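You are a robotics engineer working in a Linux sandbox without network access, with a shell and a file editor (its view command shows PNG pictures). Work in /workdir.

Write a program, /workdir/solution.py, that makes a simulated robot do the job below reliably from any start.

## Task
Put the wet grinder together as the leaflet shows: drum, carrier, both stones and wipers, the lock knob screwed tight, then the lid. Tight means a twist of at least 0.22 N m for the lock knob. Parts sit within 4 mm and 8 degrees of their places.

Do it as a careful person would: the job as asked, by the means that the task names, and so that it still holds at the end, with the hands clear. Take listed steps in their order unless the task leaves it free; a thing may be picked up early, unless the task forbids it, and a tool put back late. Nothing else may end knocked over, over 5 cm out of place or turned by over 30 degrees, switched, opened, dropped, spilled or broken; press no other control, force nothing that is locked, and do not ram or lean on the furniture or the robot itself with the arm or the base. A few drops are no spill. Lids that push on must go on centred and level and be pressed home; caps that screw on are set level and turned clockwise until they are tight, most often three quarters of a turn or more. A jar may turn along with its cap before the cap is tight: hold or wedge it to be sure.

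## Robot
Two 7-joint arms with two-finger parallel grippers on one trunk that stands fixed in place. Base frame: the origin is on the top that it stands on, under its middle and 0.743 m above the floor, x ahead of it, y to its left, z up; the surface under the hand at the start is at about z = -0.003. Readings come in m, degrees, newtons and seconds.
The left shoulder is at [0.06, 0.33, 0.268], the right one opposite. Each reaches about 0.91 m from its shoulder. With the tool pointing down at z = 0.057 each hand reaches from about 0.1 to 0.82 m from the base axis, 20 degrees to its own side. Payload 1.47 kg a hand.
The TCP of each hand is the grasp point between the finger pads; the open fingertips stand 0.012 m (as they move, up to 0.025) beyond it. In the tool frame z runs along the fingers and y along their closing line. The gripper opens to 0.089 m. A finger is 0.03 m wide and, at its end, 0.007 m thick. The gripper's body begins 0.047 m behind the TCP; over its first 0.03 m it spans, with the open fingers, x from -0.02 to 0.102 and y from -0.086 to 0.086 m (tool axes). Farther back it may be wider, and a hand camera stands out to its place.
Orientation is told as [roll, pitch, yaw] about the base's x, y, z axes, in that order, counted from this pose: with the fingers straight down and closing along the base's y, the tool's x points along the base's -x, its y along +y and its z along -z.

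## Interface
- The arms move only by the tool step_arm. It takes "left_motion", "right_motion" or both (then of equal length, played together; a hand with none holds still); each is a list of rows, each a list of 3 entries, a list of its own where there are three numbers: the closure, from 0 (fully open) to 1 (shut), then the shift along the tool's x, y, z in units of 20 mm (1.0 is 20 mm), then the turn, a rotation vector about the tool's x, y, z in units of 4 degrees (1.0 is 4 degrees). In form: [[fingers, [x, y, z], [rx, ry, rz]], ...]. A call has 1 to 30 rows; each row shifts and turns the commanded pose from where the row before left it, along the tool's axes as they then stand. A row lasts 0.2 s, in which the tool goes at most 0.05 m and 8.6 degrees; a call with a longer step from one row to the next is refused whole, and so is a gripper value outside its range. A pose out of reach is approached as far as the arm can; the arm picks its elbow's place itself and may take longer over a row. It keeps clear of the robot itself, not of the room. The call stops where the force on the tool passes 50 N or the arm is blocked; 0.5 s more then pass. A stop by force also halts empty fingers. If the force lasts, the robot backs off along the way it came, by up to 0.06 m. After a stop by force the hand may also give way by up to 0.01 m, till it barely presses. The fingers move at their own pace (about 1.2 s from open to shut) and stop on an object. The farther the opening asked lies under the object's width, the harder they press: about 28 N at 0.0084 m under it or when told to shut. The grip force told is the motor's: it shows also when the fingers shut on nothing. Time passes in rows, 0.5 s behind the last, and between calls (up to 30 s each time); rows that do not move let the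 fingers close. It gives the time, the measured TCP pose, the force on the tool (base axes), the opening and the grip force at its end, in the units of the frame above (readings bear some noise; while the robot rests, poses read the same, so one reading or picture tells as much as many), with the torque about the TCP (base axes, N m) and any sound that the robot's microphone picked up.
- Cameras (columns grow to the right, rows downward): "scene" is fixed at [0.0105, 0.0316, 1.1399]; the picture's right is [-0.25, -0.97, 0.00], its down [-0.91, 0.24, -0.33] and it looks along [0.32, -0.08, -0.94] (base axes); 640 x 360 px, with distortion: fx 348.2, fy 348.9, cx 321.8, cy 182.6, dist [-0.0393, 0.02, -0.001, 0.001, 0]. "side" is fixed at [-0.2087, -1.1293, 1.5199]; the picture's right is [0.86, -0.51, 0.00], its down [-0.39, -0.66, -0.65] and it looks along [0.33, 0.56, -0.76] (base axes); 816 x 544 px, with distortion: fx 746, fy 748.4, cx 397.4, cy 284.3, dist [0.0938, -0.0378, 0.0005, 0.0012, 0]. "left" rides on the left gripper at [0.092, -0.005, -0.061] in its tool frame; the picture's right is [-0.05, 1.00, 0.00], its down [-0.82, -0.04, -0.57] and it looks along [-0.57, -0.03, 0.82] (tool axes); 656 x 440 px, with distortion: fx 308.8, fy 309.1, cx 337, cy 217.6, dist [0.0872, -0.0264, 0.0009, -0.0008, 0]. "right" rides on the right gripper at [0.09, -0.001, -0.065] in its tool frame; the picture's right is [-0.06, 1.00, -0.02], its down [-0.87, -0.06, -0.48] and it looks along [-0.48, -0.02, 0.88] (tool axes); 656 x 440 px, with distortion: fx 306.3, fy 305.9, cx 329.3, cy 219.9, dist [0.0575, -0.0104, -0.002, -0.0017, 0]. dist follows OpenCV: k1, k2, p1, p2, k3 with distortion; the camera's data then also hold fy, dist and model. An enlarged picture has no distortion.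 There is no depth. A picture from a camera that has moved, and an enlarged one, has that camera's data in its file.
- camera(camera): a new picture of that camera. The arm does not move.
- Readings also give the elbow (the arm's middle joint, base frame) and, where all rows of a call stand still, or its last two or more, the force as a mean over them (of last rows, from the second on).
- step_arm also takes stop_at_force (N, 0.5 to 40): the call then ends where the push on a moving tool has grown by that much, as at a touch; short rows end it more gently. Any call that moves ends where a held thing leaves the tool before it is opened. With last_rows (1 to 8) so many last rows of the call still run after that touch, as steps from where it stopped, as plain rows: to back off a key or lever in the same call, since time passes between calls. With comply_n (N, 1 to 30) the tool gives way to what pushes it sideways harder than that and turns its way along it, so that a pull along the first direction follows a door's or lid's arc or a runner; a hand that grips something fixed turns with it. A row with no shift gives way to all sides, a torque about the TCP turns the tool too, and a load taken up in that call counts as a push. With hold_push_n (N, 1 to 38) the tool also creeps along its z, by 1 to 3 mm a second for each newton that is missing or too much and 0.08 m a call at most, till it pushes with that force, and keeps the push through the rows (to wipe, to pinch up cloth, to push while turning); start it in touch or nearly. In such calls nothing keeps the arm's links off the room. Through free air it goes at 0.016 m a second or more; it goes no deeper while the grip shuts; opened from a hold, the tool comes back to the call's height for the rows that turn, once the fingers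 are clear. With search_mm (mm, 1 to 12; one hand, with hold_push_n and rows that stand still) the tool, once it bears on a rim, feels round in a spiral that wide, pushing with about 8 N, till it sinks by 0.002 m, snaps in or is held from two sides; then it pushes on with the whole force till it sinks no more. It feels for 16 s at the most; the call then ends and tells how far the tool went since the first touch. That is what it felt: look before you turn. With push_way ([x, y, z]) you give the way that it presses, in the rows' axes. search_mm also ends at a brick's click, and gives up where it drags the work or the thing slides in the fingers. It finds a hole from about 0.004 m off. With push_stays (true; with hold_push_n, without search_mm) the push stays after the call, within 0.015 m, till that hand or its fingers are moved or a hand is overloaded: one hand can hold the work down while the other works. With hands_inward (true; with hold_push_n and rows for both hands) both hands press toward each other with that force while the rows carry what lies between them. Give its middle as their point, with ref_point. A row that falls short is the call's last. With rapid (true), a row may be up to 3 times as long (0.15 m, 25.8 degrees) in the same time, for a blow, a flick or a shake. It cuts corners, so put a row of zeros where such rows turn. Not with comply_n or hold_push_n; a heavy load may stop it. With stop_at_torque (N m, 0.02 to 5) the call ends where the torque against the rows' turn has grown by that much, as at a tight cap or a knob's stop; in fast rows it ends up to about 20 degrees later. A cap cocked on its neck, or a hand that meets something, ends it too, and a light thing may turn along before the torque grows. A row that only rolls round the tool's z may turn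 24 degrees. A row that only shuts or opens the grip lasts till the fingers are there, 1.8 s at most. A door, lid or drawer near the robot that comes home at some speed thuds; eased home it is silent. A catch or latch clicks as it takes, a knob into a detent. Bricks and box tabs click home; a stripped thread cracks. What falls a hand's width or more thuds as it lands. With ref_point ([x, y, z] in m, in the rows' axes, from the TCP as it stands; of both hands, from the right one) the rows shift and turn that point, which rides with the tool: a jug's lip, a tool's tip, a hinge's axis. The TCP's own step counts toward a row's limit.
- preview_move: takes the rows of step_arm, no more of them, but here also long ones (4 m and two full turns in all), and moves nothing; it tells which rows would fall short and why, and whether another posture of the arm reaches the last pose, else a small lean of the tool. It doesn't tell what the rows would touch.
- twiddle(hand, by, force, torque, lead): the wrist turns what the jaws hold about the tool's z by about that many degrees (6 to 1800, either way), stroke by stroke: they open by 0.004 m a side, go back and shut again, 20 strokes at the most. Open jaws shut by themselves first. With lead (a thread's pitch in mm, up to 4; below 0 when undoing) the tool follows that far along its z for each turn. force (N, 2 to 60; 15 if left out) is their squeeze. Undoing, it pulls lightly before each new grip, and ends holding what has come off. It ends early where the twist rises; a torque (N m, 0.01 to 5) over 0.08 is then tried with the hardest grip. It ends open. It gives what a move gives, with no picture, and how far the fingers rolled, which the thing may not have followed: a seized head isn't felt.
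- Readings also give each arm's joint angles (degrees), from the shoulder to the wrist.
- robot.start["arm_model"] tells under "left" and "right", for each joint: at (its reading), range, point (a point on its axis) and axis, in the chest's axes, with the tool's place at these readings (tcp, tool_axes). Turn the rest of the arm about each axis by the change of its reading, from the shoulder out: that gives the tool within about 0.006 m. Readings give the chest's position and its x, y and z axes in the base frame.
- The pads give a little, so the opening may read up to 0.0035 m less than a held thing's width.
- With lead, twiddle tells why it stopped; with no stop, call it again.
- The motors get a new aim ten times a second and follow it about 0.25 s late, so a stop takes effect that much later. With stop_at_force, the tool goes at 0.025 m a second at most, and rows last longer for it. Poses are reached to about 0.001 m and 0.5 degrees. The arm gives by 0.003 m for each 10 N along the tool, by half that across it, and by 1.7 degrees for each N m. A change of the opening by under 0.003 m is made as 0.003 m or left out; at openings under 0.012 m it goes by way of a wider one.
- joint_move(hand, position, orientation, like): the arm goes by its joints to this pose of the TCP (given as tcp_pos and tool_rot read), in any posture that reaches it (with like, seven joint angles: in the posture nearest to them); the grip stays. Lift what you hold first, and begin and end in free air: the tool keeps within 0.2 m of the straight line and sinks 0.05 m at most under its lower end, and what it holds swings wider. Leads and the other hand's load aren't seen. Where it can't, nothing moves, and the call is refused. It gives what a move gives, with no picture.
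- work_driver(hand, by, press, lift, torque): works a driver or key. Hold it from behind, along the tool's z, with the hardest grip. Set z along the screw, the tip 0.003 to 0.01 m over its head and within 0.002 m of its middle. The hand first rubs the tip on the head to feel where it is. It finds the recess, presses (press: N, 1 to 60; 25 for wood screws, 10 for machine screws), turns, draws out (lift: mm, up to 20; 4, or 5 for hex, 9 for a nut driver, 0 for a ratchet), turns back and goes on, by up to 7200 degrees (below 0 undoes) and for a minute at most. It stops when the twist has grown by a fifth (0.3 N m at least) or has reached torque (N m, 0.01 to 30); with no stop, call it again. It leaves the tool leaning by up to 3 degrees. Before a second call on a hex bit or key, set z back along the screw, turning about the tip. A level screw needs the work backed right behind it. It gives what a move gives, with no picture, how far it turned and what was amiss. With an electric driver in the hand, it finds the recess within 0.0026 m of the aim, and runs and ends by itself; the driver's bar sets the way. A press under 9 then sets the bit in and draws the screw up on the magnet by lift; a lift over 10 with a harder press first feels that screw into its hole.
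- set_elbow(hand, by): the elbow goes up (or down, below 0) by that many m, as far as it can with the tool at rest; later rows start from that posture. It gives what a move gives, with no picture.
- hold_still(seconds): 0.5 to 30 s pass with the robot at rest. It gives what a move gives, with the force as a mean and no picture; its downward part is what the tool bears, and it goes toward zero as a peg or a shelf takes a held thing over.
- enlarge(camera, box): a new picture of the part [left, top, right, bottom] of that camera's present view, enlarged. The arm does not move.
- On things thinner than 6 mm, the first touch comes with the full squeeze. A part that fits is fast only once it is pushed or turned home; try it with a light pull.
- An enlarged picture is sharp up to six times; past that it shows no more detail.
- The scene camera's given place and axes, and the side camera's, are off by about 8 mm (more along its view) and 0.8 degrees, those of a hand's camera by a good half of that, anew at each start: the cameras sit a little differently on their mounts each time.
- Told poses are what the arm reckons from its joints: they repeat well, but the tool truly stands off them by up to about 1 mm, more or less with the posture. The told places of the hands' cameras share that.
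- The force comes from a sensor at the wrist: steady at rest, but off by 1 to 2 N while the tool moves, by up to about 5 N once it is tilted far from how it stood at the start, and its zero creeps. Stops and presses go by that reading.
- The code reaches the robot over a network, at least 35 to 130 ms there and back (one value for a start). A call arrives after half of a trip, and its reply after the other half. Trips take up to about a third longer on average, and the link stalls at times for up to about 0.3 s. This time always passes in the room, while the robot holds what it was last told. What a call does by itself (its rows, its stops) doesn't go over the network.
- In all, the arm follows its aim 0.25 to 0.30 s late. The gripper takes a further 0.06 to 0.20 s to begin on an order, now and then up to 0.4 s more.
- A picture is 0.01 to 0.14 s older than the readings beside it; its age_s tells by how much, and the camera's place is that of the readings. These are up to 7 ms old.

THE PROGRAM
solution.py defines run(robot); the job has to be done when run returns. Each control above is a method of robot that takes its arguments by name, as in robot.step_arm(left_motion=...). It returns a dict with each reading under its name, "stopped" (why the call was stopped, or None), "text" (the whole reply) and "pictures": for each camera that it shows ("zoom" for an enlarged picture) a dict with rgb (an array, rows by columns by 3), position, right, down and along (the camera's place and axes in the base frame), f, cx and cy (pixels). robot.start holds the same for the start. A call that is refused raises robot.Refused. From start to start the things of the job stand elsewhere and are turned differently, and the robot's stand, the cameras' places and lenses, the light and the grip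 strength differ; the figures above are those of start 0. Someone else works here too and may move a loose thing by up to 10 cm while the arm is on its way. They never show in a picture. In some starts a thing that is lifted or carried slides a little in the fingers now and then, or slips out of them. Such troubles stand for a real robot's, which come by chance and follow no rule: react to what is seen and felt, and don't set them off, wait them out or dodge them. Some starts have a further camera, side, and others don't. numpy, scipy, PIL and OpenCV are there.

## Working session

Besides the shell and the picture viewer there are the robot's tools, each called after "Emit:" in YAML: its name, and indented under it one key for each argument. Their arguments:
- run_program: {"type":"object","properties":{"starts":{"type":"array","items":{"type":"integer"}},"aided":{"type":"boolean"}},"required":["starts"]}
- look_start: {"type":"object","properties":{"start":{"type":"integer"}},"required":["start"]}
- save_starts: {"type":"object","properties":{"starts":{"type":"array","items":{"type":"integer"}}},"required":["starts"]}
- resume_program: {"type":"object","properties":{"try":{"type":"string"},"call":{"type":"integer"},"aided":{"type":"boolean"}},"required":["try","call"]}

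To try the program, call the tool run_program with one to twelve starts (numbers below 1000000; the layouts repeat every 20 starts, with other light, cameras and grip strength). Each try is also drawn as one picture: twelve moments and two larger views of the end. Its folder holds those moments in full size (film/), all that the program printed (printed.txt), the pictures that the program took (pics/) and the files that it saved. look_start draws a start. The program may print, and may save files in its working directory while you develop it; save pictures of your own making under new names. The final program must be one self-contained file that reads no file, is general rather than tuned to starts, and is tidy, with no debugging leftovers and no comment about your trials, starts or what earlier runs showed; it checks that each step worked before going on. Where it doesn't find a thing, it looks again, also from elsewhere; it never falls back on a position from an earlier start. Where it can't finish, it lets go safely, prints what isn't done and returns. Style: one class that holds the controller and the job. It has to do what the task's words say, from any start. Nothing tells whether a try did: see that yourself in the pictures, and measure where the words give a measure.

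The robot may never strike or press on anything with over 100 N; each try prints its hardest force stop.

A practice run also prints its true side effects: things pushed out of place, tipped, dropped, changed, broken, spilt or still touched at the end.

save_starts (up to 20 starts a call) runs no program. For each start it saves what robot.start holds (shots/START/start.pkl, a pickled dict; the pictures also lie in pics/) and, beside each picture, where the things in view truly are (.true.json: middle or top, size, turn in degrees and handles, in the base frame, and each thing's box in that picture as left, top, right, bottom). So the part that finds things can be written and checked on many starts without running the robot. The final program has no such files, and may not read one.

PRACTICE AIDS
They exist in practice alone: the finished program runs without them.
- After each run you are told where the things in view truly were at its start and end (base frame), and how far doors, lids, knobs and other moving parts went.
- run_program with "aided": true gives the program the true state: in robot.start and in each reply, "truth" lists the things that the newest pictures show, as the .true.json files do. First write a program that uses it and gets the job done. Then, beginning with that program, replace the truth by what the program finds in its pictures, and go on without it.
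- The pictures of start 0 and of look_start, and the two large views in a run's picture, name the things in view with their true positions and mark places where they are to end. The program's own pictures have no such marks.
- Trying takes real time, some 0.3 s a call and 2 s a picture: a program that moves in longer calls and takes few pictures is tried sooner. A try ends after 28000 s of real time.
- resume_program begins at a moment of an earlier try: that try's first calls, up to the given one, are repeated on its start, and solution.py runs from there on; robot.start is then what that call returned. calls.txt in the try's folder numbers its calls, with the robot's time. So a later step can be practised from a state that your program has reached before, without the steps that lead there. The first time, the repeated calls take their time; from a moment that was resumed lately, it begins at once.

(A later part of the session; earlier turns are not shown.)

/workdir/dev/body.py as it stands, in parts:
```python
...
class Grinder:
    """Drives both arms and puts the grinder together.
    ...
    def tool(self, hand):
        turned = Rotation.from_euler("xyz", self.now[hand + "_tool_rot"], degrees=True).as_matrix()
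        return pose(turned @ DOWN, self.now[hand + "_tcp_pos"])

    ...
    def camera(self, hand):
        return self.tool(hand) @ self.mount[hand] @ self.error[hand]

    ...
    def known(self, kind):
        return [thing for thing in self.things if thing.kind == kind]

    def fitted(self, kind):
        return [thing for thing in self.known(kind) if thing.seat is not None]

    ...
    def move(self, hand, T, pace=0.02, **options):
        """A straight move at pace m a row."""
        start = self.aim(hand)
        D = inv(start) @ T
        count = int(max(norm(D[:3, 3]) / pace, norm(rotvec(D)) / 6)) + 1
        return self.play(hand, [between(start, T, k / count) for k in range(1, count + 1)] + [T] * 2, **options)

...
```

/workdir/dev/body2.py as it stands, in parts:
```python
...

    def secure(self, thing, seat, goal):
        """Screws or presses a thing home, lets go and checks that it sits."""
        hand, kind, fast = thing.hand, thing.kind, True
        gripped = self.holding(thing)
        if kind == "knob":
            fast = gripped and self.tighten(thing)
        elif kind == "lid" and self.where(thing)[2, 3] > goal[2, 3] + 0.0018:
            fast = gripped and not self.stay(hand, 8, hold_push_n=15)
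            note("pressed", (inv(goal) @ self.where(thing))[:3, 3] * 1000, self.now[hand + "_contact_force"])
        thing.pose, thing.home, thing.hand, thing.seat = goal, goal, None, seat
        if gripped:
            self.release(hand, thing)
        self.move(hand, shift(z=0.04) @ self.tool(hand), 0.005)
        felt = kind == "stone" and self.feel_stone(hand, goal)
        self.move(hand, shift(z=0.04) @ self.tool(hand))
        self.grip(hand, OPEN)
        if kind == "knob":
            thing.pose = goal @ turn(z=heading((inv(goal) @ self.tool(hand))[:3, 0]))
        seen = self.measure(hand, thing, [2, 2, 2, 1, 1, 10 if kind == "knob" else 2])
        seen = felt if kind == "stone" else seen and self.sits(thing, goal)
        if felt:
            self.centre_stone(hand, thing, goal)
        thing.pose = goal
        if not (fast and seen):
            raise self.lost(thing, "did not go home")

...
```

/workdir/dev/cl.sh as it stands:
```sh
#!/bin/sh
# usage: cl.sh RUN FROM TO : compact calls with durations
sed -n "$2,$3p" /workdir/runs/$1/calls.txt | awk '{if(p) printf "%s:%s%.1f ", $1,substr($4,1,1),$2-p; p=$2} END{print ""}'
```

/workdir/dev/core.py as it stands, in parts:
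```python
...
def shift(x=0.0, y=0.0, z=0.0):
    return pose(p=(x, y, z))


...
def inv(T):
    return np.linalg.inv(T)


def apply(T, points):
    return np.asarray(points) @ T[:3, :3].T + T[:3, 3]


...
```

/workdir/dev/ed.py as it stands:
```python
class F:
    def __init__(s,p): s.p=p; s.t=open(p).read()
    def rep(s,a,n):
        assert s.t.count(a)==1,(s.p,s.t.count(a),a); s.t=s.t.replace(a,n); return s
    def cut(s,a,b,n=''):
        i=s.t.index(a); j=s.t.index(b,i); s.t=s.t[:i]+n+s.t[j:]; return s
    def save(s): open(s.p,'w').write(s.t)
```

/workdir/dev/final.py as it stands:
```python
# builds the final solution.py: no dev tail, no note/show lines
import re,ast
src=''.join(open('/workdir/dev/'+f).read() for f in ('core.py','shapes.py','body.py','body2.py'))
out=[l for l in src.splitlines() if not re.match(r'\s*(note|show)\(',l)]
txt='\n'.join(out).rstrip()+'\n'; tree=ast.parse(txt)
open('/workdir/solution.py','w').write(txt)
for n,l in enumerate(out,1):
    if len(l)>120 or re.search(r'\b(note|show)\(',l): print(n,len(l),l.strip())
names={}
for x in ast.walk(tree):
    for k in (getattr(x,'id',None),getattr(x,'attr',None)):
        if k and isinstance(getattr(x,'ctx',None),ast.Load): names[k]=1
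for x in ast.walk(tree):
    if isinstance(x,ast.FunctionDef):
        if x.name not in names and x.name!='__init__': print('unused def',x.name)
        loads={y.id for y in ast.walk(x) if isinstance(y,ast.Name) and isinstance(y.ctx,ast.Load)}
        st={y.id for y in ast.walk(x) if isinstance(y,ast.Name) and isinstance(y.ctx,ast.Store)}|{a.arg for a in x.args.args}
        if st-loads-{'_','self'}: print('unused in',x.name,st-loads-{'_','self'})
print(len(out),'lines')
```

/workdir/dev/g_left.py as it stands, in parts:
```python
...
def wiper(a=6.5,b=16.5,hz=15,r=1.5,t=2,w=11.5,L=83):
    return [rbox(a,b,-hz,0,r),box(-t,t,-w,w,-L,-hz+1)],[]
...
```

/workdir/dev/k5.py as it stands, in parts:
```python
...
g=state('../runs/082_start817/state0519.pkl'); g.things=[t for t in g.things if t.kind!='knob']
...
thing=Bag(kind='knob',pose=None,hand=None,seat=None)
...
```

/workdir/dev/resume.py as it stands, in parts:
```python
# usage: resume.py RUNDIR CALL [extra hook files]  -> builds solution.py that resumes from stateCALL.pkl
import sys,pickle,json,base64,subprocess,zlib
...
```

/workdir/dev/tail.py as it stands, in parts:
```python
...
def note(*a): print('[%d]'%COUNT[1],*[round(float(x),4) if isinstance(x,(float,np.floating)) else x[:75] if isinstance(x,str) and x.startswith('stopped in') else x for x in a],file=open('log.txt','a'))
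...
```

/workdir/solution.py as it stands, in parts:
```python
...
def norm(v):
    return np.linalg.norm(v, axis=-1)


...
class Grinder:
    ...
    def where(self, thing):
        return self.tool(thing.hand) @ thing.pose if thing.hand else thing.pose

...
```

View /workdir/dev/m.png

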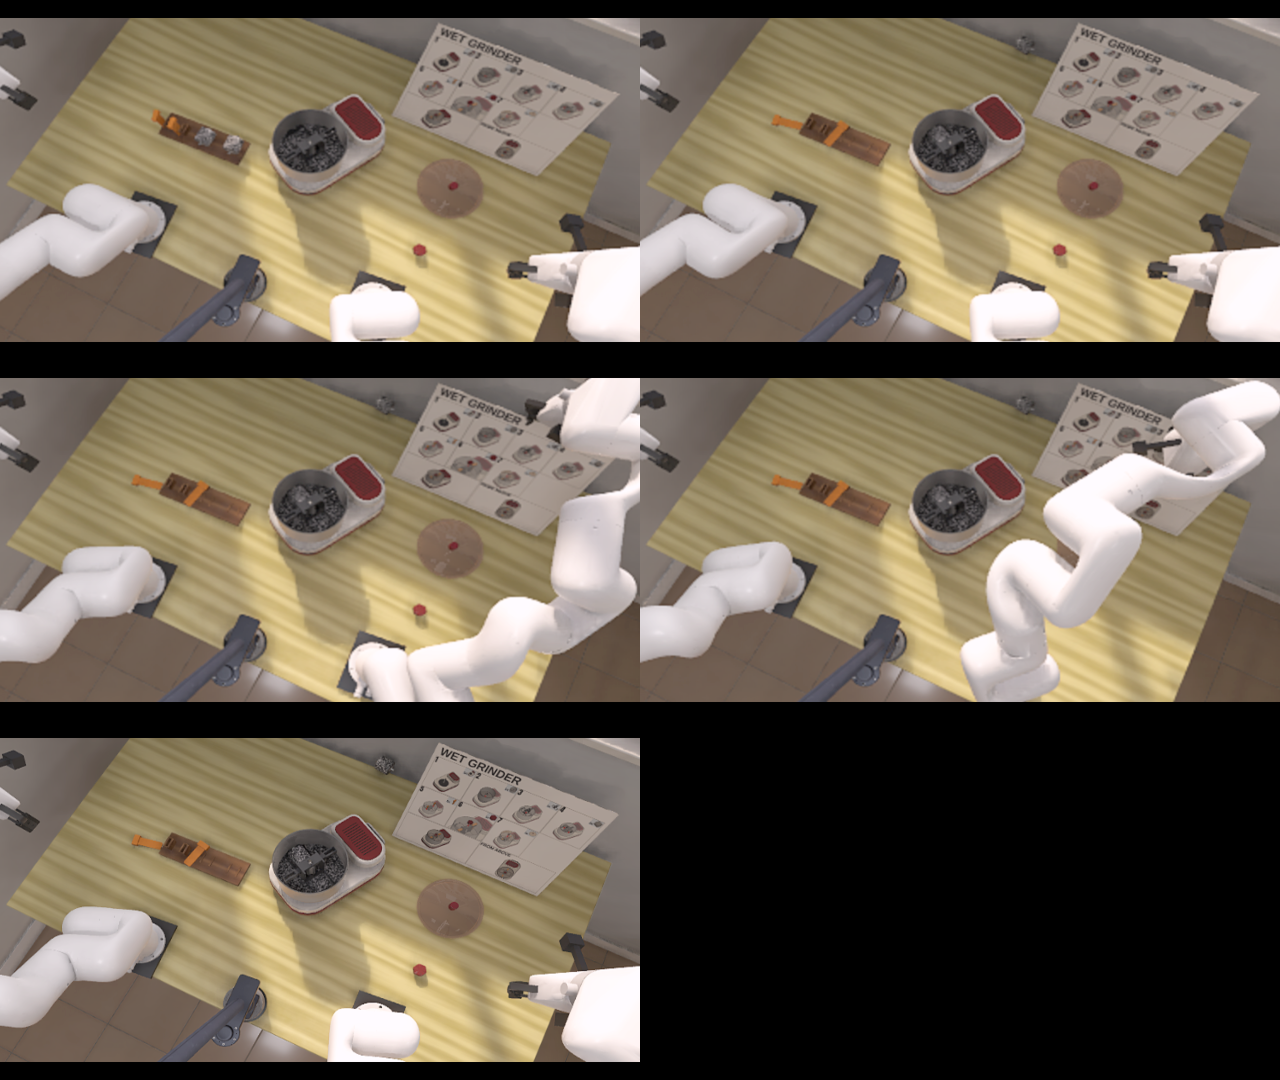

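```bash
cd /workdir; cat dev/tail.py; cat dev/t22.py; ls runs/*/log.txt | wc -l; grep -h "hold stone\|plan stone\|grip\|lifted\|MISHAP" runs/071_start703/log.txt | cut -c1-200 | head -40
```

```text
# ---- dev tail
import pickle,time
np.set_printoptions(suppress=True,linewidth=200,precision=2)
COUNT=[0,0]
def note(*a): print('[%d]'%COUNT[1],*[round(float(x),4) if isinstance(x,(float,np.floating)) else x[:75] if isinstance(x,str) and x.startswith('stopped in') else x for x in a],file=open('log.txt','a'))
def show(g,views,thing,T,tag,share):
    ims=[]
    for view in views[:2]:
        im=(255*(view.rgb/255.)**0.7).astype(np.uint8)[...,::-1].copy()
        for p in outline(view,MODELS[thing.kind],inv(g.eye(view))@T@sized(g.scale))[1]: cv2.circle(im,(int(p[0]*16),int(p[1]*16)),10,(0,255,0),-1,cv2.LINE_AA,4)
        ims.append(cv2.resize(im[::-1,::-1],(656,440)))
    im=np.hstack(ims); cv2.putText(im,'%s %s %.2f'%(tag,thing.kind,share),(5,22),0,.8,(0,255,255),2)
    cv2.imwrite('v%03d_%s_%s.jpg'%(COUNT[0],tag,thing.kind),im)
    if thing.pose is None: d=np.r_[T[:3,3]*1000,tilt(thing.kind,T),heading(T[:3,0])]
    else:
        W=g.where(thing); A=g.tool(thing.hand)[:3,:3] if thing.hand else np.eye(3); d=np.r_[A.T@(T-W)[:3,3]*1000,A.T@rotvec(T@inv(W))]
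    note('v%03d'%COUNT[0],tag,thing.kind,'share %.2f'%share,d); COUNT[0]+=1
    if share<0.7 or tag=='rejected' or (tag=='found' and tilt(thing.kind,T)>10):
        for v in views: v.image=None; v.screens=[]
        pickle.dump(dict(views=views,T=T,thing=thing,state={k:v for k,v in vars(g).items() if k not in('robot','lens','now')},now={k:v for k,v in g.now.items() if k!='pictures'}),open('d%03d.pkl'%(COUNT[0]-1),'wb'))
        for v in views: v.image=cv2.GaussianBlur(np.sqrt(v.rgb.astype(np.float32)/255),(0,0),0.8)
_call=Grinder.call
def call(self,control,**k):
    r=_call(self,control,**k)
    for key in r:
        if ('sound' in key or 'heard' in key) and r[key]: note('SOUND',r[key])
    if control=='step_arm' and r['stopped'] and ('stop_at_force' not in k or 'limit' in r['stopped']): note('STOP',r['stopped'][8:140])
    return r
Grinder.call=call
class Counted:
    def __init__(s,r): s._r=r
    def __getattr__(s,k):
        f=getattr(s._r,k)
        if k in('start','Refused'): return f
        def g(**a): COUNT[1]+=1; return f(**a)
        return g
_install=Grinder.install
def install(self,kind):
    pickle.dump({k:v for k,v in vars(self).items() if k not in('robot','lens','now')},open('state%04d.pkl'%COUNT[1],'wb'))
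    note('== install',kind,'try',self.tries,'cpu %.0f'%time.process_time()); return _install(self,kind)
Grinder.install=install
_assemble=Grinder.assemble
def assemble(self):
    import traceback
    try: _assemble(self)
    except Exception: note('EXC',traceback.format_exc()[-900:]); raise
Grinder.assemble=assemble
def setup(g): pass
def run(robot):
    import traceback
    t=time.time(); g=Grinder(Counted(robot))
    try: setup(g); g.run()
    except Exception:
        note('EXC',traceback.format_exc()[-900:]); print('EXC',traceback.format_exc()[-300:])
    note('real',time.time()-t,'cpu',time.process_time())
import glob,re,sys
rows=[]
for f in sorted(glob.glob('../runs/0*_start*/log.txt')):
    if int(f[8:11])<int(sys.argv[1]): continue
    L=open(f).read().split('== install ')
    for b in L[1:]:
        if not b.startswith('drum'): continue
        g=re.search(r'\] grip ([\d.]+) ([\d.]+) ([\d.]+)',b)
        if not g: continue
        l=re.search(r'lifted ([\d.]+) \[.*?, .*?, (.*?)\]',b)
        h=re.findall(r'hold drum share [\d.]+ \[(.*?)\]',b)
        m=re.search(r'MISHAP (.*)',b)
        rows.append([f[8:-8],float(g[3]),-float(l[2]) if l else 0,float(g[2]),h[1].split()[2] if len(h)>1 else '-',m[1][:22] if m else ''])
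W={}
for r in rows: W[r[0]]=max(W.get(r[0],0),r[2])
for r in sorted(rows,key=lambda r:W[r[0]]/r[1]): print('%s %.2f F%.0f W%.1f %s %s'%(r[0].replace('_start','/'),W[r[0]]/r[1],r[1],W[r[0]],r[4],r[5]),end=' | ')
172
[149] grip 22.1 23.7921 28.3 [-0.7, 0.0, 0.2]
[151] lifted 22.1 [-0.2, -0.4, -10.9] None
[173] grip 26.0 25.8375 27.9 [0.1, 0.3, 0.3]
[175] lifted 26.0 [-0.2, 0.0, -1.2] None
[177] MISHAP stopped in row 10 (left hand): the held thing left the tool; the commanded 
[271] grip 26.0 25.8375 28.1 [0.5, 0.4, 1.3]
[273] lifted 26.0 [0.5, -0.6, -1.1] None
[287] plan stone left puts 1.3104 49.7373 65.7373 [  0.26  -1.43   0.05 170.29  -0.    -0.  ]
[294] grip 49.9 49.7373 27.3 [0.6, -0.4, 1.0]
[295] v030 hold stone share 0.95 [ 0.08 -0.21  0.28  0.03  0.4   0.03]
[296] lifted 49.9 [0.6, -0.5, -2.3] None
[299] v031 hold stone share 0.91 [-0.66  0.03 -0.45  0.   -0.02 -0.03]
[313] plan stone left puts 2.0765 49.7373 65.7373 [  0.29  15.2    0.05 153.93   8.98  -4.39]
[320] grip 49.9 49.7373 28.0 [0.6, -0.2, 1.0]
[321] v035 hold stone share 0.99 [-0.12  0.21  0.42  0.    0.38  0.06]
[322] lifted 49.9 [0.5, -0.3, -2.0] None
[325] v036 hold stone share 0.93 [ 0.11 -0.18 -1.02  0.   -0.1   0.  ]
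[346] grip 14.0 13.8877 28.5 [0.5, 0.0, 0.8]
[348] lifted 14.0 [0.6, -0.2, 0.3] None
[369] grip 14.0 13.8877 27.8 [0.4, -0.2, 0.6]
[371] lifted 14.0 [0.5, -0.4, 0.1] None
[393] grip 32.0 32.2969 28.1 [0.5, 0.1, 0.6]
[395] lifted 32.0 [0.5, -0.1, 0.1] None
[424] grip 23.1 24.438 27.4 [0.4, -0.1, 0.4]
[426] lifted 23.1 [0.2, 0.2, -1.3] None
```

```bash
cd /workdir/dev; cat > t27.py <<'E'
import glob,re,sys,collections,numpy as np
S=collections.defaultdict(list); D=collections.defaultdict(list)
for f in sorted(glob.glob('../runs/0*_start*/log.txt')):
    n=int(f[8:11])
    if n<14 or n in (20,28): continue
    src=open(f.replace('log.txt','solution.py')).read()
    if 'DROPPED' in src or 'hook_drop' in src: continue
    for b in open(f).read().split('== install ')[1:]:
        k=b.split()[0]
        if not re.search(r'\] grip ',b) or 'lifted' not in b: continue
        post=b.split('lifted',1)[1]
        h=re.findall(r'hold %s share ([\d.]+) \[(.*?)\]'%k,post)
        m=re.search(r'MISHAP (.*)',post)
        if m and ('held thing left' in m[1] or 'slipped' in m[1]): D[k].append(f[8:-8].replace('_start','/')+(':'+re.search(r'row (\d+)',m[1])[1] if 'row' in m[1] else ':L'))
        elif h: S[k].append((np.array(h[0][1].split(),float),f[8:-8].replace('_start','/')))
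for k in ('carrier','stone','wiper','knob','lid'):
    a=np.array([s[0] for s in S[k]]); d=np.linalg.norm(a[:,:3],axis=1)
    print(k,len(a),'drops',len(D[k]),D[k])
    print('   slides>1.8:',[(S[k][i][1],np.round(a[i,[0,2,4]],1).tolist()) for i in np.where(d>1.8)[0]][:24])
E
python t27.py
```

```text
carrier 88 drops 2 ['036/214:L', '071/703:10']
   slides>1.8: [('030/201', [0.1, 2.8, 0.2]), ('036/217', [0.0, 4.0, 0.0]), ('036/225', [0.4, 4.5, -0.0]), ('036/231', [0.1, 12.0, 0.5]), ('038/305', [0.2, 2.9, -0.0]), ('038/308', [0.2, 6.3, -0.0]), ('038/309', [0.5, 2.9, 0.0]), ('044/415', [-0.5, 4.8, -0.1]), ('071/708', [0.2, 2.4, -0.0]), ('071/709', [-0.0, 2.3, -0.2]), ('082/817', [1.5, 7.3, 0.1])]
stone 175 drops 6 ['017/137:6', '030/203:8', '036/215:6', '036/215:5', '038/300:L', '073/718:L']
   slides>1.8: [('030/211', [0.2, 2.1, -1.7]), ('038/301', [0.4, 2.1, -0.1]), ('038/304', [3.7, 0.6, -0.8]), ('042/305', [2.9, -0.5, -1.3])]
wiper 176 drops 9 ['036/225:L', '036/231:15', '036/232:L', '036/232:23', '036/232:19', '038/304:14', '038/308:16', '042/217:13', '042/217:7']
   slides>1.8: [('014/110', [-0.2, 2.1, 0.2]), ('014/112', [-0.3, 5.4, -0.4]), ('014/112', [1.4, 1.8, -4.3]), ('014/117', [0.2, 2.9, 0.2]), ('014/119', [-2.0, 2.8, 10.2]), ('017/138', [0.0, 2.3, 0.1]), ('017/138', [-0.4, 4.7, -0.2]), ('030/201', [0.7, 3.3, -1.5]), ('036/212', [1.4, 2.6, -0.3]), ('036/215', [0.5, 3.1, -0.1]), ('036/219', [-2.5, -1.0, 8.5]), ('038/304', [-0.3, 4.6, -0.4]), ('038/308', [-0.2, 9.6, -0.3]), ('038/319', [1.3, -2.0, 1.1]), ('042/217', [-1.8, 1.2, 1.0]), ('042/305', [2.2, 3.2, 1.5]), ('042/308', [4.5, -0.8, -1.1]), ('043/308', [-2.4, 2.9, 1.8]), ('044/408', [-0.3, 4.1, 0.3]), ('044/413', [0.0, 5.6, -0.9]), ('044/415', [0.1, 2.6, 0.1]), ('044/415', [2.0, -0.9, -0.3]), ('070/705', [-0.9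, 1.7, -1.2]), ('071/212', [1.5, 1.9, -0.6])]
knob 86 drops 11 ['017/138:18', '030/207:17', '036/214:12', '036/217:9', '038/305:6', '038/305:6', '038/305:7', '038/309:9', '044/417:28', '083/817:23', '084/817:12']
   slides>1.8: [('014/112', [0.8, 7.4, 1.3]), ('036/219', [0.1, 2.3, 0.0]), ('038/300', [-1.6, 2.5, -4.2]), ('038/304', [-0.3, 5.5, -0.9]), ('038/309', [0.4, 1.8, 0.7]), ('042/309', [0.7, 4.0, 0.5]), ('044/413', [0.4, 3.5, -0.0]), ('071/704', [0.5, 11.6, -0.1]), ('071/707', [0.2, 3.2, -0.1]), ('071/709', [-0.1, 3.6, -0.2]), ('073/718', [1.0, 3.3, 2.1])]
lid 84 drops 8 ['036/232:L', '042/305:11', '042/309:L', '044/414:6', '071/707:5', '071/707:L', '071/708:L', '071/708:9']
   slides>1.8: [('014/110', [-0.1, 2.9, -0.0]), ('014/117', [0.2, 4.6, -0.1]), ('015/117', [-0.1, 4.3, 0.0]), ('036/215', [-0.0, 2.3, -0.0]), ('044/414', [0.1, 4.3, -0.0]), ('044/417', [-0.6, 3.1, 0.0]), ('071/704', [-0.3, 1.9, 0.1])]
```

```bash
cd /workdir/dev; cat hook_st.py; cat build.sh; cat chk.py; cat > t28.py <<'E'
import glob,re,numpy as np
rows=[]
for f in sorted(glob.glob('../runs/0*_start*/log.txt')):
    if int(f[8:11])<36: continue
    m=re.findall(r'measure carrier share [\d.]+ \[(.*?)\]',open(f).read().split('== install stone',1)[-1])
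    if len(m)>=4: rows.append((f[8:-8],[round(float(x.split()[5]),1) for x in m]))
print(len(rows)); 
for r in rows:
    if max(map(abs,r[1]))>1.3: print(r)
E
python t28.py
```

```text
def where_stones(g,tag,hand):
    r=g.robot.camera(camera=hand); L=r.get('truth') or []
    if isinstance(L,dict): L=L['things']
    B=inv(g.known('base')[0].pose); out=[]
    for x in L:
        n=str(x.get('name',x.get('thing','')))
        if 'stone' in n or 'carrier' in n:
            p=apply(B,np.array(x['centre']))*1000
            if norm(p[:2])<70:
                if 'stone' in n: n='S+' if p[0]>0 else 'S-'; p[0]-=np.sign(p[0])*44.4*g.scale
                out.append('%s(%.1f %.1f %.1f)'%(n[-7:],*p))
    note('TRUE',tag,*(out or [str(L)[:200]]))
_rel,_feel,_sec=Grinder.release,Grinder.feel_stone,Grinder.secure
def release(g,hand,thing):
    if thing.kind=='stone': where_stones(g,'held',hand); note('TRUE lean',(inv(g.known('base')[0].pose)@g.tool(hand))[:3,2])
    _rel(g,hand,thing)
    if thing.kind=='stone': where_stones(g,'released',hand)
def feel(g,hand,goal,slide=0):
    where_stones(g,'risen',hand); r=_feel(g,hand,goal,slide); where_stones(g,'felt',hand); return r
def secure(g,thing,seat,goal):
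    hand=thing.hand; _sec(g,thing,seat,goal)
    if thing.kind in('wiper','knob'): where_stones(g,'after '+thing.kind,hand)
Grinder.release,Grinder.feel_stone,Grinder.secure=release,feel,secure
ORDER=ORDER[:-1]
#!/bin/sh
# dev build; extra files (hooks) may be given
cd /workdir/dev && cat core.py shapes.py body.py body2.py tail.py "$@" > ../solution.py && python -c "import ast;ast.parse(open('../solution.py').read())" && echo built
import numpy as np,sys
# per line (mm): start, base x y yaw, then x y z of drum, carrier, stone, stone, wiper, wiper, lid, knob
for l in sys.stdin:
    v=np.array(l.split(),float); n,b,yaw=int(v[0]),v[1:3],np.radians(v[3]); P=v[4:].reshape(8,3)
    s=np.linalg.norm(P[4,:2]-P[5,:2])/116.6; y=P[4,:2]-P[5,:2]; y/=np.linalg.norm(y); x=np.array([y[1],-y[0]])
    shaft=b-57*s*np.array([-np.sin(yaw),np.cos(yaw)])
    xy=[shaft,shaft,*[shaft+np.sign((p[:2]-shaft)@x)*44.4*s*x for p in P[2:4]],shaft+58.3*s*y,shaft-58.3*s*y,shaft,shaft]
    z=P[0,2]+s*(np.array([71.3+53.15,85.9+39.8,105.2,105.2,170.2-41.5,170.2-41.5,172+22.35,165.5+11])-124.45)
    print(n,np.round(np.linalg.norm(P-np.c_[xy,z],axis=1),1))
60
('036_start218', [0.2, -0.7, -1.8, -1.4])
('036_start231', [-0.4, -0.3, 2.6, -1.1])
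('036_start232', [0.2, 0.5, 1.8, 0.9])
('038_start302', [0.4, 2.1, 2.7, 2.5])
('044_start405', [-0.2, -1.0, -1.5, 0.1, 0.0])
('044_start412', [-0.2, 0.1, 1.3, 1.6])
('073_start718', [0.1, 1.4, 1.3, 1.2])
```

```bash
cd /workdir/dev; cat > hook_ca.py <<'E'

def where_carrier(g,tag,hand):
    r=g.robot.camera(camera=hand); L=r.get('truth') or []
    if isinstance(L,dict): L=L['things']
    B=inv(g.known('base')[0].pose); out=[]
    for x in L:
        n=str(x.get('name',x.get('thing','')))
        if 'wiper' in n or 'carrier' in n or 'base' in n or 'stone' in n:
            p=apply(B,np.array(x['centre']))*1000
            if norm(p[:2])<75: out.append('%s(%.1f %.1f %.1f %s)'%(n[-5:],*p,[x[k] for k in x if 'turn' in k or 'yaw' in k]))
    note('TRUE',tag,*out)
_rel,_sec,_cat=Grinder.release,Grinder.secure,Grinder.catches
def secure(g,thing,seat,goal):
    hand=thing.hand
    if thing.kind!='drum': where_carrier(g,'held '+thing.kind,hand)
    _sec(g,thing,seat,goal)
    if thing.kind!='drum': where_carrier(g,'after '+thing.kind,hand)
Grinder.secure=secure
ORDER=ORDER[:-1]
E
./build.sh hook_ca.py
```

```text
built
```

Emit:
run_program:
  starts: [911,302]
  aided: true

```text
start 911: the program ran to its end; ended at 911 s after 380 calls; force stops 0; side effects: none; picture: runs/087_start911/film.png
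truly, at the start (base frame, m): wet grinder base middle [0.43, 0.012, 0.095], turned -90.0 degrees; grinder drum middle [0.539, 0.278, 0.056], turned -90.0 degrees; roller carrier middle [0.269, -0.214, 0.042], turned -91.0 degrees; roller stone middle [0.383, 0.288, 0.036], turned 179.0 degrees; roller stone middle [0.382, 0.2, 0.036], turned 179.0 degrees; batter wiper middle [0.4, 0.396, 0.056], turned 73.0 degrees; batter wiper middle [0.385, 0.36, 0.056], turned 89.0 degrees; grinder lid middle [0.425, -0.358, 0.024], turned -93.0 degrees; lock knob middle [0.185, -0.332, 0.011], turned -89.0 degrees; roller holder middle [0.384, 0.3, 0.019], turned -91.0 degrees
truly, at the end (base frame, m): wet grinder base middle [0.43, 0.012, 0.095], turned -90.0 degrees; grinder drum middle [0.368, 0.012, 0.134], turned -120.0 degrees; roller carrier middle [0.368, 0.011, 0.135], turned -91.0 degrees; roller stone middle [0.367, -0.035, 0.114], turned 89.0 degrees; roller stone middle [0.369, 0.057, 0.114], turned 90.0 degrees; batter wiper middle [0.431, 0.01, 0.138], turned 89.0 degrees; batter wiper middle [0.306, 0.013, 0.138], turned 88.0 degrees; grinder lid middle [0.425, -0.358, 0.024], turned -93.0 degrees; lock knob middle [0.368, 0.012, 0.191], turned 86.0 degrees
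The grinder is assembled.

start 302: the program ran to its end; ended at 882 s after 355 calls; force stops 0; side effects: none; picture: runs/087_start302/film.png
truly, at the start (base frame, m): wet grinder base middle [0.356, 0.013, 0.086], turned -74.0 degrees; grinder drum middle [0.468, 0.276, 0.049], turned -53.0 degrees; roller carrier middle [0.26, -0.244, 0.035], turned -76.0 degrees; roller stone middle [0.261, 0.285, 0.029], turned 10.0 degrees; roller stone middle [0.28, 0.202, 0.029], turned -168.0 degrees; batter wiper middle [0.227, 0.418, 0.048], turned 89.0 degrees; batter wiper middle [0.246, 0.354, 0.048], turned -76.0 degrees; grinder lid middle [0.509, -0.357, 0.017], turned -95.0 degrees; lock knob middle [0.252, -0.39, 0.004], turned -86.0 degrees; roller holder middle [0.259, 0.297, 0.012], turned -78.0 degrees; wet grinder leaflet middle [0.76, -0.312, 0.131], turned -84.0 degrees
truly, at the end (base frame, m): wet grinder base middle [0.356, 0.013, 0.086], turned -74.0 degrees; grinder drum middle [0.299, -0.005, 0.124], turned -35.0 degrees; roller carrier middle [0.298, -0.004, 0.125], turned -74.0 degrees; roller stone middle [0.285, 0.04, 0.105], turned -74.0 degrees; roller stone middle [0.311, -0.051, 0.105], turned 106.0 degrees; batter wiper middle [0.357, 0.012, 0.128], turned 105.0 degrees; batter wiper middle [0.24, -0.022, 0.128], turned -74.0 degrees; grinder lid middle [0.509, -0.357, 0.017], turned -95.0 degrees; lock knob middle [0.299, -0.004, 0.179], turned -91.0 degrees
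The grinder is assembled.
```

```bash
cd /workdir; cp dev/final_v8.py solution.py; grep -h "TRUE\|measure carrier" runs/087_start911/log.txt | sed 's/ base([^)]*)//' | cut -c1-230; echo; grep -h "TRUE" runs/087_start302/log.txt | sed 's/ base([^)]*)//; s/ stone([^)]*)//g' | cut -c1-200
```

```text
[164] v014 measure carrier share 0.93 [ 0.03 -0.65 -0.37 -0.    0.14 -0.03]
[178] TRUE held carrier  rrier(-1.0 0.8 135.3 [-90.0])
[183] v017 measure carrier share 0.72 [-0.17  0.23 -0.01  0.03  0.19  0.22]
[184] TRUE after carrier  rrier(-0.0 0.8 135.3 [-90.0])
[201] v021 measure carrier share 0.71 [ 0.93  1.03  0.26 -0.    0.07  0.23]
[205] TRUE held stone  rrier(-0.0 0.8 135.3 [-90.0]) stone(-48.0 0.8 128.3 [90.0])
[237] TRUE after stone  rrier(1.0 0.8 135.3 [-90.0]) stone(-45.0 0.8 114.3 [90.0])
[253] v029 measure carrier share 0.74 [ 0.71 -0.74 -0.04 -0.49  0.03 -0.29]
[258] TRUE held stone  rrier(1.0 0.8 135.3 [-90.0]) stone(49.0 0.8 126.3 [90.0]) stone(-45.0 0.8 114.3 [90.0])
[267] TRUE after stone  rrier(1.0 -0.2 135.3 [-91.0]) stone(47.0 -1.2 114.3 [89.0]) stone(-45.0 0.8 114.3 [90.0])
[282] v034 measure carrier share 0.69 [-0.3  -0.55  0.18  0.    0.46 -0.88]
[287] TRUE held wiper  rrier(-0.0 2.8 136.3 [-91.0]) stone(48.0 3.8 114.3 [89.0]) stone(-45.0 4.8 114.3 [90.0]) wiper(-0.0 -62.2 139.3 [89.0])
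[293] TRUE after wiper  rrier(-0.0 2.8 136.3 [-91.0]) stone(48.0 3.8 114.3 [89.0]) stone(-45.0 4.8 114.3 [90.0]) wiper(-1.0 -60.2 134.3 [89.0])
[308] v039 measure carrier share 0.74 [ 5.1   0.27  0.44  0.48 -3.78 -0.64]
[312] TRUE held wiper  rrier(1.0 -0.2 135.3 [-91.0]) stone(47.0 -1.2 114.3 [89.0]) stone(-45.0 0.8 114.3 [90.0]) wiper(2.0 62.8 141.3 [89.0]) wiper(-1.0 -62.2 138.3 [88.0])
[318] TRUE after wiper  rrier(1.0 -0.2 135.3 [-91.0]) stone(47.0 -1.2 114.3 [89.0]) stone(-45.0 0.8 114.3 [90.0]) wiper(2.0 62.8 138.3 [89.0]) wiper(-1.0 -62.2 138.3 [88.0])
[369] TRUE held knob  rrier(1.4 -0.3 135.3 [-91.0]) stone(47.4 -1.3 114.3 [89.0]) stone(-44.6 0.8 114.3 [90.0]) wiper(2.4 62.7 138.3 [89.0]) wiper(-0.6 -62.3 138.3 [88.0])
[378] TRUE after knob  rrier(1.4 -0.3 135.3 [-91.0]) stone(47.4 -1.3 114.3 [89.0]) stone(-44.6 0.8 114.3 [90.0]) wiper(2.4 62.7 138.3 [89.0]) wiper(-0.6 -62.3 138.3 [88.0])

[184] TRUE held carrier  rrier(-0.1 0.2 131.7 [-74.0])
[190] TRUE after carrier  rrier(-0.1 0.2 131.7 [-74.0])
[210] TRUE held stone  rrier(-0.1 0.2 131.7 [-74.0])
[242] TRUE after stone  rrier(-0.1 0.2 131.7 [-72.0])
[262] TRUE held stone  rrier(-0.1 0.2 131.7 [-72.0])
[271] TRUE after stone  rrier(-0.1 0.2 131.7 [-72.0])
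[290] TRUE held wiper  rrier(0.4 2.2 132.7 [-72.0]) wiper(2.2 -59.8 136.7 [-72.0])
[296] TRUE after wiper  rrier(0.2 1.2 132.7 [-74.0]) wiper(0.2 -59.2 131.7 [-74.0])
[316] TRUE held wiper  rrier(-0.0 -2.9 132.7 [-74.0]) wiper(0.5 59.4 130.7 [105.0]) wiper(0.1 -63.4 139.7 [-74.0])
[322] TRUE after wiper  rrier(0.6 -1.0 132.7 [-74.0]) wiper(0.5 59.4 133.7 [105.0]) wiper(0.6 -61.4 135.7 [-74.0])
[345] TRUE held knob  rrier(0.1 -1.1 132.7 [-74.0]) wiper(1.0 59.1 133.7 [105.0]) wiper(1.1 -61.8 135.7 [-74.0])
[354] TRUE after knob  rrier(0.1 -1.1 131.7 [-74.0]) wiper(1.3 60.0 134.7 [105.0]) wiper(1.1 -61.8 134.7 [-74.0])
```

```bash
cd /workdir; grep -n "twiddle" runs/086_start911/calls.txt; grep -n enlarge runs/086_start911/calls.txt | tail -32 | awk '{printf "%s ",$1}' | sed 's/[0-9]*://g'; cat runs/086_start911/printed.txt
```

```text
393:393 853.1 s twiddle
394:394 919.0 s twiddle
395:395 979.0 s twiddle
264 268 269 277 282 287 291 292 300 310 322 325 329 333 336 341 344 348 353 358 368 372 378 383 387 388 400 405 410 414 415 422 Trying again: the fingers missed the knob
The grinder is assembled.
```

```bash
cd /workdir/dev; cat resume.py; cat hook_re.py; ./cl.sh 086_start911 170 305; ls ../runs/087_start911/state*
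```

```text
# usage: resume.py RUNDIR CALL [extra hook files]  -> builds solution.py that resumes from stateCALL.pkl
import sys,pickle,json,base64,subprocess,zlib
run,call=sys.argv[1],int(sys.argv[2])
st=open(f'../runs/{run}/state{call:04d}.pkl','rb').read()
open('hook_tmp.py','w').write(f'''
import base64,zlib
def run(robot):
    import traceback
    t=time.time(); g=Grinder.__new__(Grinder); g.robot=Counted(robot); g.now={{}}; COUNT[1]={call}
    vars(g).update(pickle.loads(zlib.decompress(base64.b64decode({base64.b64encode(zlib.compress(st))!r})))); g.tries=0
    g.lens={{h:make_view(robot.camera(camera=h)['pictures'][h]) for h in SIDES}}
    for x in g.things:
        if not hasattr(x,'home'): x.home=x.pose
    g.helper=None; vars(g).setdefault('drum_lifts',0); g.call('hold_still',seconds=0.5)
    for k,v in dict(asked={{h:g.tool(h) for h in SIDES}},traces=[],unseen=[]).items(): vars(g).setdefault(k,v)
    try: setup(g); g.run()
    except Exception:
        note('EXC',traceback.format_exc()[-900:]); print('EXC',traceback.format_exc()[-300:])
    note('real',time.time()-t,'cpu',time.process_time())
''')
subprocess.run(['./build.sh','hook_tmp.py',*[a for a in sys.argv[3:] if a.endswith('.py')]])

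def setup(g):
    g.asked={h:g.tool(h) for h in SIDES}; g.closure={h:max(0,1-g.gap(h)/OPEN) for h in SIDES}
171:s2.8 172:p0.1 173:s4.8 174:e0.1 175:s1.3 176:s6.7 177:s6.4 178:s1.2 179:s2.6 180:s1.6 181:s1.6 182:e0.1 183:s9.5 184:s1.1 185:p0.0 186:p0.4 187:s1.2 188:s5.6 189:e0.1 190:s1.3 191:s4.2 192:s1.9 193:s1.0 194:e0.1 195:s2.7 196:p0.3 197:s6.0 198:e0.1 199:e0.2 200:s1.4 201:s6.6 202:s5.2 203:s1.0 204:s2.6 205:s1.6 206:s3.5 207:s1.6 208:s1.6 209:s2.0 210:e0.1 211:s2.0 212:s6.6 213:s1.6 214:s1.2 215:s3.2 216:s2.8 217:s2.0 218:e0.1 219:s2.1 220:s6.6 221:s1.2 222:s1.2 223:s2.6 224:s2.6 225:s2.0 226:e0.1 227:p3.2 228:p0.2 229:s1.2 230:s5.8 231:e0.1 232:s1.3 233:s4.0 234:s1.9 235:s1.0 236:e0.1 237:s2.6 238:p0.3 239:s6.0 240:e0.1 241:e0.2 242:s1.4 243:s1.2 244:s6.6 245:s5.8 246:s1.6 247:s2.6 248:s1.6 249:s2.7 250:s1.6 251:s1.6 252:s2.0 253:e0.1 254:p1.2 255:p0.1 256:s1.8 257:s5.4 258:e0.1 259:s1.2 260:s1.2 261:s4.1 262:s1.4 263:s1.0 264:e0.1 265:s2.6 266:p0.2 267:s5.6 268:e0.0 269:e0.2 270:s1.4 271:s6.6 272:s6.0 273:s1.2 274:s2.6 275:s1.4 276:s1.6 277:e0.1 278:p0.9 279:p0.2 280:s1.8 281:s5.0 282:e0.1 283:s1.2 284:s4.2 285:s1.4 286:s1.0 287:e0.1 288:s2.7 289:p0.1 290:s6.0 291:e0.1 292:e0.1 293:s1.4 294:s6.6 295:s6.0 296:s1.2 297:s2.6 298:s1.5 299:s1.8 300:e0.0 301:p4.7 302:p0.1 303:p2.6 304:s6.7 305:s0.7 
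../runs/087_start911/state0122.pkl
../runs/087_start911/state0157.pkl
../runs/087_start911/state0184.pkl
../runs/087_start911/state0237.pkl
../runs/087_start911/state0267.pkl
../runs/087_start911/state0293.pkl
../runs/087_start911/state0318.pkl
../runs/087_start911/state0347.pkl
```

```bash
cd /workdir/dev; cp body.py body_v9.py; cp body2.py body2_v9.py; python - <<'E'
from ed import F
F('body2.py').rep('''    def secure(self, thing, seat, goal):
''','''    def square_carrier(self, wiper, goal):
        """Turns the carrier to the middle of its play by the wiper held in its slot; gives the wiper's new goal."""
        home = self.fitted("carrier")[0].home
        off = (inv(home) @ self.where(wiper))[0, 3]
        note("wiper off", off * 1000, (inv(home) @ goal)[0, 3] * 1000)
        if abs(off) < 0.0015:
            return goal
        self.move(wiper.hand, shift(*-off * home[:3, 0]) @ self.tool(wiper.hand), 0.001, stop_at_force=5)
        note("squared", self.now["stopped"], (inv(home) @ self.where(wiper))[0, 3] * 1000, self.now[wiper.hand + "_contact_force"])
        return shift(*-(inv(home) @ goal)[0, 3] * home[:3, 0]) @ goal

    def secure(self, thing, seat, goal):
''').rep('''        elif kind == "lid" and self.where(thing)[2, 3] > goal''','''        elif kind == "wiper" and gripped:
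            goal = self.square_carrier(thing, goal)
        elif kind == "lid" and self.where(thing)[2, 3] > goal''').save()
E
python resume.py 087_start911 267 hook_re.py hook_ca.py
```

```text
built
```

Emit:
resume_program:
  try: "086_start911"
  call: 253
  aided: true

```text
start 911: the program ran to its end; ended at 979 s after 151 calls; force stops 0; side effects: none; picture: runs/088_start911/film.png
truly, at the start (base frame, m): wet grinder base middle [0.43, 0.012, 0.095], turned -90.0 degrees; grinder drum middle [0.539, 0.278, 0.056], turned -90.0 degrees; roller carrier middle [0.269, -0.214, 0.042], turned -91.0 degrees; roller stone middle [0.383, 0.288, 0.036], turned 179.0 degrees; roller stone middle [0.382, 0.2, 0.036], turned 179.0 degrees; batter wiper middle [0.4, 0.396, 0.056], turned 73.0 degrees; batter wiper middle [0.385, 0.36, 0.056], turned 89.0 degrees; grinder lid middle [0.425, -0.358, 0.024], turned -93.0 degrees; lock knob middle [0.185, -0.332, 0.011], turned -89.0 degrees; roller holder middle [0.384, 0.3, 0.019], turned -91.0 degrees
truly, at the end (base frame, m): wet grinder base middle [0.43, 0.012, 0.095], turned -90.0 degrees; grinder drum middle [0.368, 0.012, 0.134], turned -120.0 degrees; roller carrier middle [0.369, 0.012, 0.135], turned -93.0 degrees; roller stone middle [0.366, -0.036, 0.114], turned 88.0 degrees; roller stone middle [0.372, 0.059, 0.114], turned 88.0 degrees; batter wiper middle [0.432, 0.009, 0.138], turned 84.0 degrees; batter wiper middle [0.306, 0.016, 0.138], turned 86.0 degrees; grinder lid middle [0.425, -0.358, 0.024], turned -93.0 degrees; lock knob middle [0.368, 0.012, 0.191], turned 147.0 degrees
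Trying again: the fingers missed the knob
The grinder is assembled.
```

```bash
cd /workdir; cp dev/final_v8.py solution.py; grep -h "TRUE\|measure carrier\|wiper off\|squared\|plan\|lowered\|measure wiper" runs/088_start911/log.txt | sed 's/ base([^)]*)//; s/ stone([^)]*)//g' | cut -c1-230
```

```text
[270] plan wiper left puts 0.6308 13.9174 21.9174 [  0.33   5.3    0.11 173.64   0.    -0.  ]
[273] v000 measure wiper share 1.00 [ 0.57  0.66 -0.11  0.09 -0.02  0.04]
[285] v003 measure carrier share 0.69 [-0.09 -0.18  0.23  0.05  0.19 -3.33]
[288] lowered wiper 0.0 None [ 0.29  0.37 -0.35] [0.3, 0.3, 0.1] [-0.01, 0.05, 0.0]
[289] TRUE held wiper  rrier(-0.0 0.8 135.3 [-93.0]) wiper(-3.0 -62.2 139.3 [86.0])
[289] wiper off 3.6979 3.3861
[290] squared None 0.7134 [0.5, 2.3, 0.2]
[295] v004 measure wiper share 1.00 [ 0.49  2.83 -0.05 -0.43  0.02 -0.36]
[296] TRUE after wiper  rrier(1.0 0.8 135.3 [-93.0]) wiper(-3.0 -62.2 138.3 [86.0])
[298] plan wiper left puts 0.2986 13.9174 29.9174 [  0.35  10.95   0.11 152.82  -0.    -0.  ]
[301] v005 measure wiper share 0.99 [ 0.26  0.59 -0.04  0.   -0.06  0.08]
[311] v008 measure carrier share 0.69 [ 0.4  -0.37  0.21 -0.03 -0.3  -3.37]
[314] lowered wiper 0.0 None [ 0.01 -0.63 -0.2 ] [0.0, -0.1, 0.3] [0.01, 0.01, 0.0]
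[315] TRUE held wiper  rrier(1.0 0.8 135.3 [-93.0]) wiper(5.0 63.8 138.3 [86.0]) wiper(-3.0 -62.2 138.3 [86.0])
[315] wiper off -4.0275 -4.0039
[316] squared None 0.1736 [-0.6, -0.8, 0.7]
[321] v009 measure wiper share 0.98 [ 1.08 -0.18 -0.15 -0.44 -0.16 -0.47]
[322] TRUE after wiper  rrier(-0.0 0.8 135.3 [-91.0]) wiper(1.0 63.8 138.3 [87.0]) wiper(-1.0 -62.2 138.3 [89.0])
[329] plan knob right rests 2.2812 32.366 48.366 [  0.13  -2.23   0.03 154.26   7.82  16.21]
[362] plan knob right rests 1.1327 32.366 48.366 [  0.15 -27.67   0.03 178.68   0.41  18.  ]
[386] plan knob right puts 0.5773 32.366 48.366 [  0.24  29.35   0.03 130.48  -0.     0.  ]
[402] lowered knob 0.0 stopped in row 21 (right hand): the force on the tool changed by as much as [ 0.13 -0.13  8.51] [0.2, -0.8, 0.9] [0.11, -0.01, -0.03]
[405] TRUE held knob  rrier(0.4 0.7 135.3 [-93.0]) wiper(3.4 63.7 138.3 [84.0]) wiper(-3.6 -62.3 138.3 [86.0])
[414] TRUE after knob  rrier(0.4 0.7 135.3 [-93.0]) wiper(3.4 63.7 138.3 [84.0]) wiper(-3.6 -62.3 138.3 [86.0])
```

```bash
cd /workdir; grep -h "TRUE" runs/088_start911/log.txt | sed 's/ wiper([^)]*)//g' | cut -c1-230; sed -n '/^\[386\]/,$p' runs/088_start911/log.txt | grep -v TRUE | cut -c1-210; grep -n "def carrier_model" -A22 dev/shapes.py; grep -n "def wiper_model" -A8 dev/shapes.py
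```

```text
[289] TRUE held wiper  base(-0.0 61.8 95.3 [-90.0]) rrier(-0.0 0.8 135.3 [-93.0]) stone(48.0 -2.2 114.3 [87.0]) stone(-47.0 3.8 114.3 [87.0])
[296] TRUE after wiper  base(-0.0 61.8 95.3 [-90.0]) rrier(1.0 0.8 135.3 [-93.0]) stone(48.0 -2.2 114.3 [87.0]) stone(-47.0 3.8 114.3 [87.0])
[315] TRUE held wiper  base(-0.0 61.8 95.3 [-90.0]) rrier(1.0 0.8 135.3 [-93.0]) stone(48.0 -2.2 114.3 [87.0]) stone(-47.0 3.8 114.3 [87.0])
[322] TRUE after wiper  base(-0.0 61.8 95.3 [-90.0]) rrier(-0.0 0.8 135.3 [-91.0]) stone(48.0 -0.2 114.3 [88.0]) stone(-47.0 1.8 114.3 [88.0])
[405] TRUE held knob  base(0.4 61.7 95.3 [-90.0]) rrier(0.4 0.7 135.3 [-93.0]) stone(48.4 -2.3 114.3 [88.0]) stone(-46.6 3.7 114.3 [88.0])
[414] TRUE after knob  base(0.4 61.7 95.3 [-90.0]) rrier(0.4 0.7 135.3 [-93.0]) stone(48.4 -2.3 114.3 [88.0]) stone(-46.6 3.7 114.3 [88.0])
[386] plan knob right puts 0.5773 32.366 48.366 [  0.24  29.35   0.03 130.48  -0.     0.  ]
[389] v016 measure knob share 1.00 [ 0.6  -0.51 -0.42  0.01 -0.03  0.09]
[391] descended None [-0.29  0.32  0.02] [39.0, -19.5, -13.6, 175.5, -11.7, 23.6, 56.8]
[393] grip 31.8 32.366 28.2 [-0.2, -0.5, 0.8]
[394] v017 hold knob share 1.00 [-0.15  0.18  0.1   0.12 -0.15 -0.02]
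[395] lifted 31.8 [0.0, -0.6, 0.3] None
[398] v018 hold knob share 0.98 [ 0.74  0.1  -0.29  0.1   0.51 -0.34]
[399] v019 measure base share 0.81 [ 0.09  0.38 -0.   -0.    0.    0.  ]
[402] lowered knob 0.0 stopped in row 21 (right hand): the force on the tool changed by as much as [ 0.13 -0.13  8.51] [0.2, -0.8, 0.9] [0.11, -0.01, -0.03]
[404] pulled [367.9  11.9 219.1] [367.9  11.9 219.1] stopped in row 8 (right hand): the force on the tool changed by as much as  [0.3, -0.2, -0.1]
[406] twiddle 360.0 None [368.4  11.9 217.5] -0.1067 48.3
[407] twiddle 940.0 None [367.7  11.4 214.5] -0.1067 48.3
[408] twiddle 644.0 the twist at the wrist rose to the torque asked for [367.8  11.9 212.4] -0.1067 48.3
[413] v020 measure knob share 1.00 [ 0.03 -0.15  1.32  0.06 -0.01 -0.51]
[416] real 426.4892 cpu 26.811
27:def carrier_model():
28-    half = [box(-19.92, 19.92, 25.97, 29.43, 0, 79.53), box(-72.8, 72.8, 25.97, 29.43, 0, 7.5),
29-            box(-6.4, 6.4, 29.43, 42.1, 53, 66.4), box(-7.36, 7.36, 42.1, 74.42, 52.4, 67.06)]
30-    for x0, x1 in ((15.74, 20.28), (68.52, 73)):
31-        prong = extrude([(4.54, 0), (26.5, 0), (26.5, 13.7), (14.7, 35.5), (10.35, 35.5), (4.54, 26.4)], x0, x1)
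32-        half += [prong, prong * [1, -1, 1], box(x0, x1, -4.54, 4.54, 0, 13.15)]
33-    hole = box(-6.04, 6.04, -4.19, 4.19, 79.53, 79.53)[[0, 2, 6, 4]]
34-    slot = box(-4.64, 4.64, 43.53, 73.19, 67.06, 67.06)[[0, 2, 6, 4]]
35-    return make_model([box(-11.97, 11.97, -25.97, 25.97, 67.5, 79.53), *paired(half)], [hole, *paired([slot])])
36-
37-
38-def stone_model():
39-    roller = lathe([(22.26, -20.88), (23.08, -20.06), (23.08, 20.06), (22.26, 20.88)], 32)
40-    axle = lathe([(3.61, -30.35), (3.61, 30.35)], 16)
41-    return make_model([roller[:, [2, 0, 1]], axle[:, [2, 0, 1]]], step=1.5)
42-
43-
44-def wiper_model():
45-    head = slab(6.44, 16.64, 1.62, [(1.62, -17.2), (0, -15.6), (0, -1.62), (1.62, 0)], 2)
46-    return make_model([head, box(-1.81, 1.81, -12, 12, -83, -16)], step=1.5)
47-
48-
49-def knob_model():
44:def wiper_model():
45-    head = slab(6.44, 16.64, 1.62, [(1.62, -17.2), (0, -15.6), (0, -1.62), (1.62, 0)], 2)
46-    return make_model([head, box(-1.81, 1.81, -12, 12, -83, -16)], step=1.5)
47-
48-
49-def knob_model():
50-    lobes = np.radians(np.arange(6) * 60)[:, None]
51-    rim = (11.74 * np.exp(1j * lobes) + 5.8 * np.exp(1j * (lobes + np.radians([-30, -15, 0, 15, 30])))).ravel()
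52-    body = [np.c_[rim.real, rim.imag, np.full(len(rim), z)] for z in (7.0, 20.2)]
```

```bash
cd /workdir/dev; cp body2_v9.py body2.py; python final.py; cmp ../solution.py final_v8.py && echo "identical to final_v8"
```

```text
1742 lines
identical to final_v8
```

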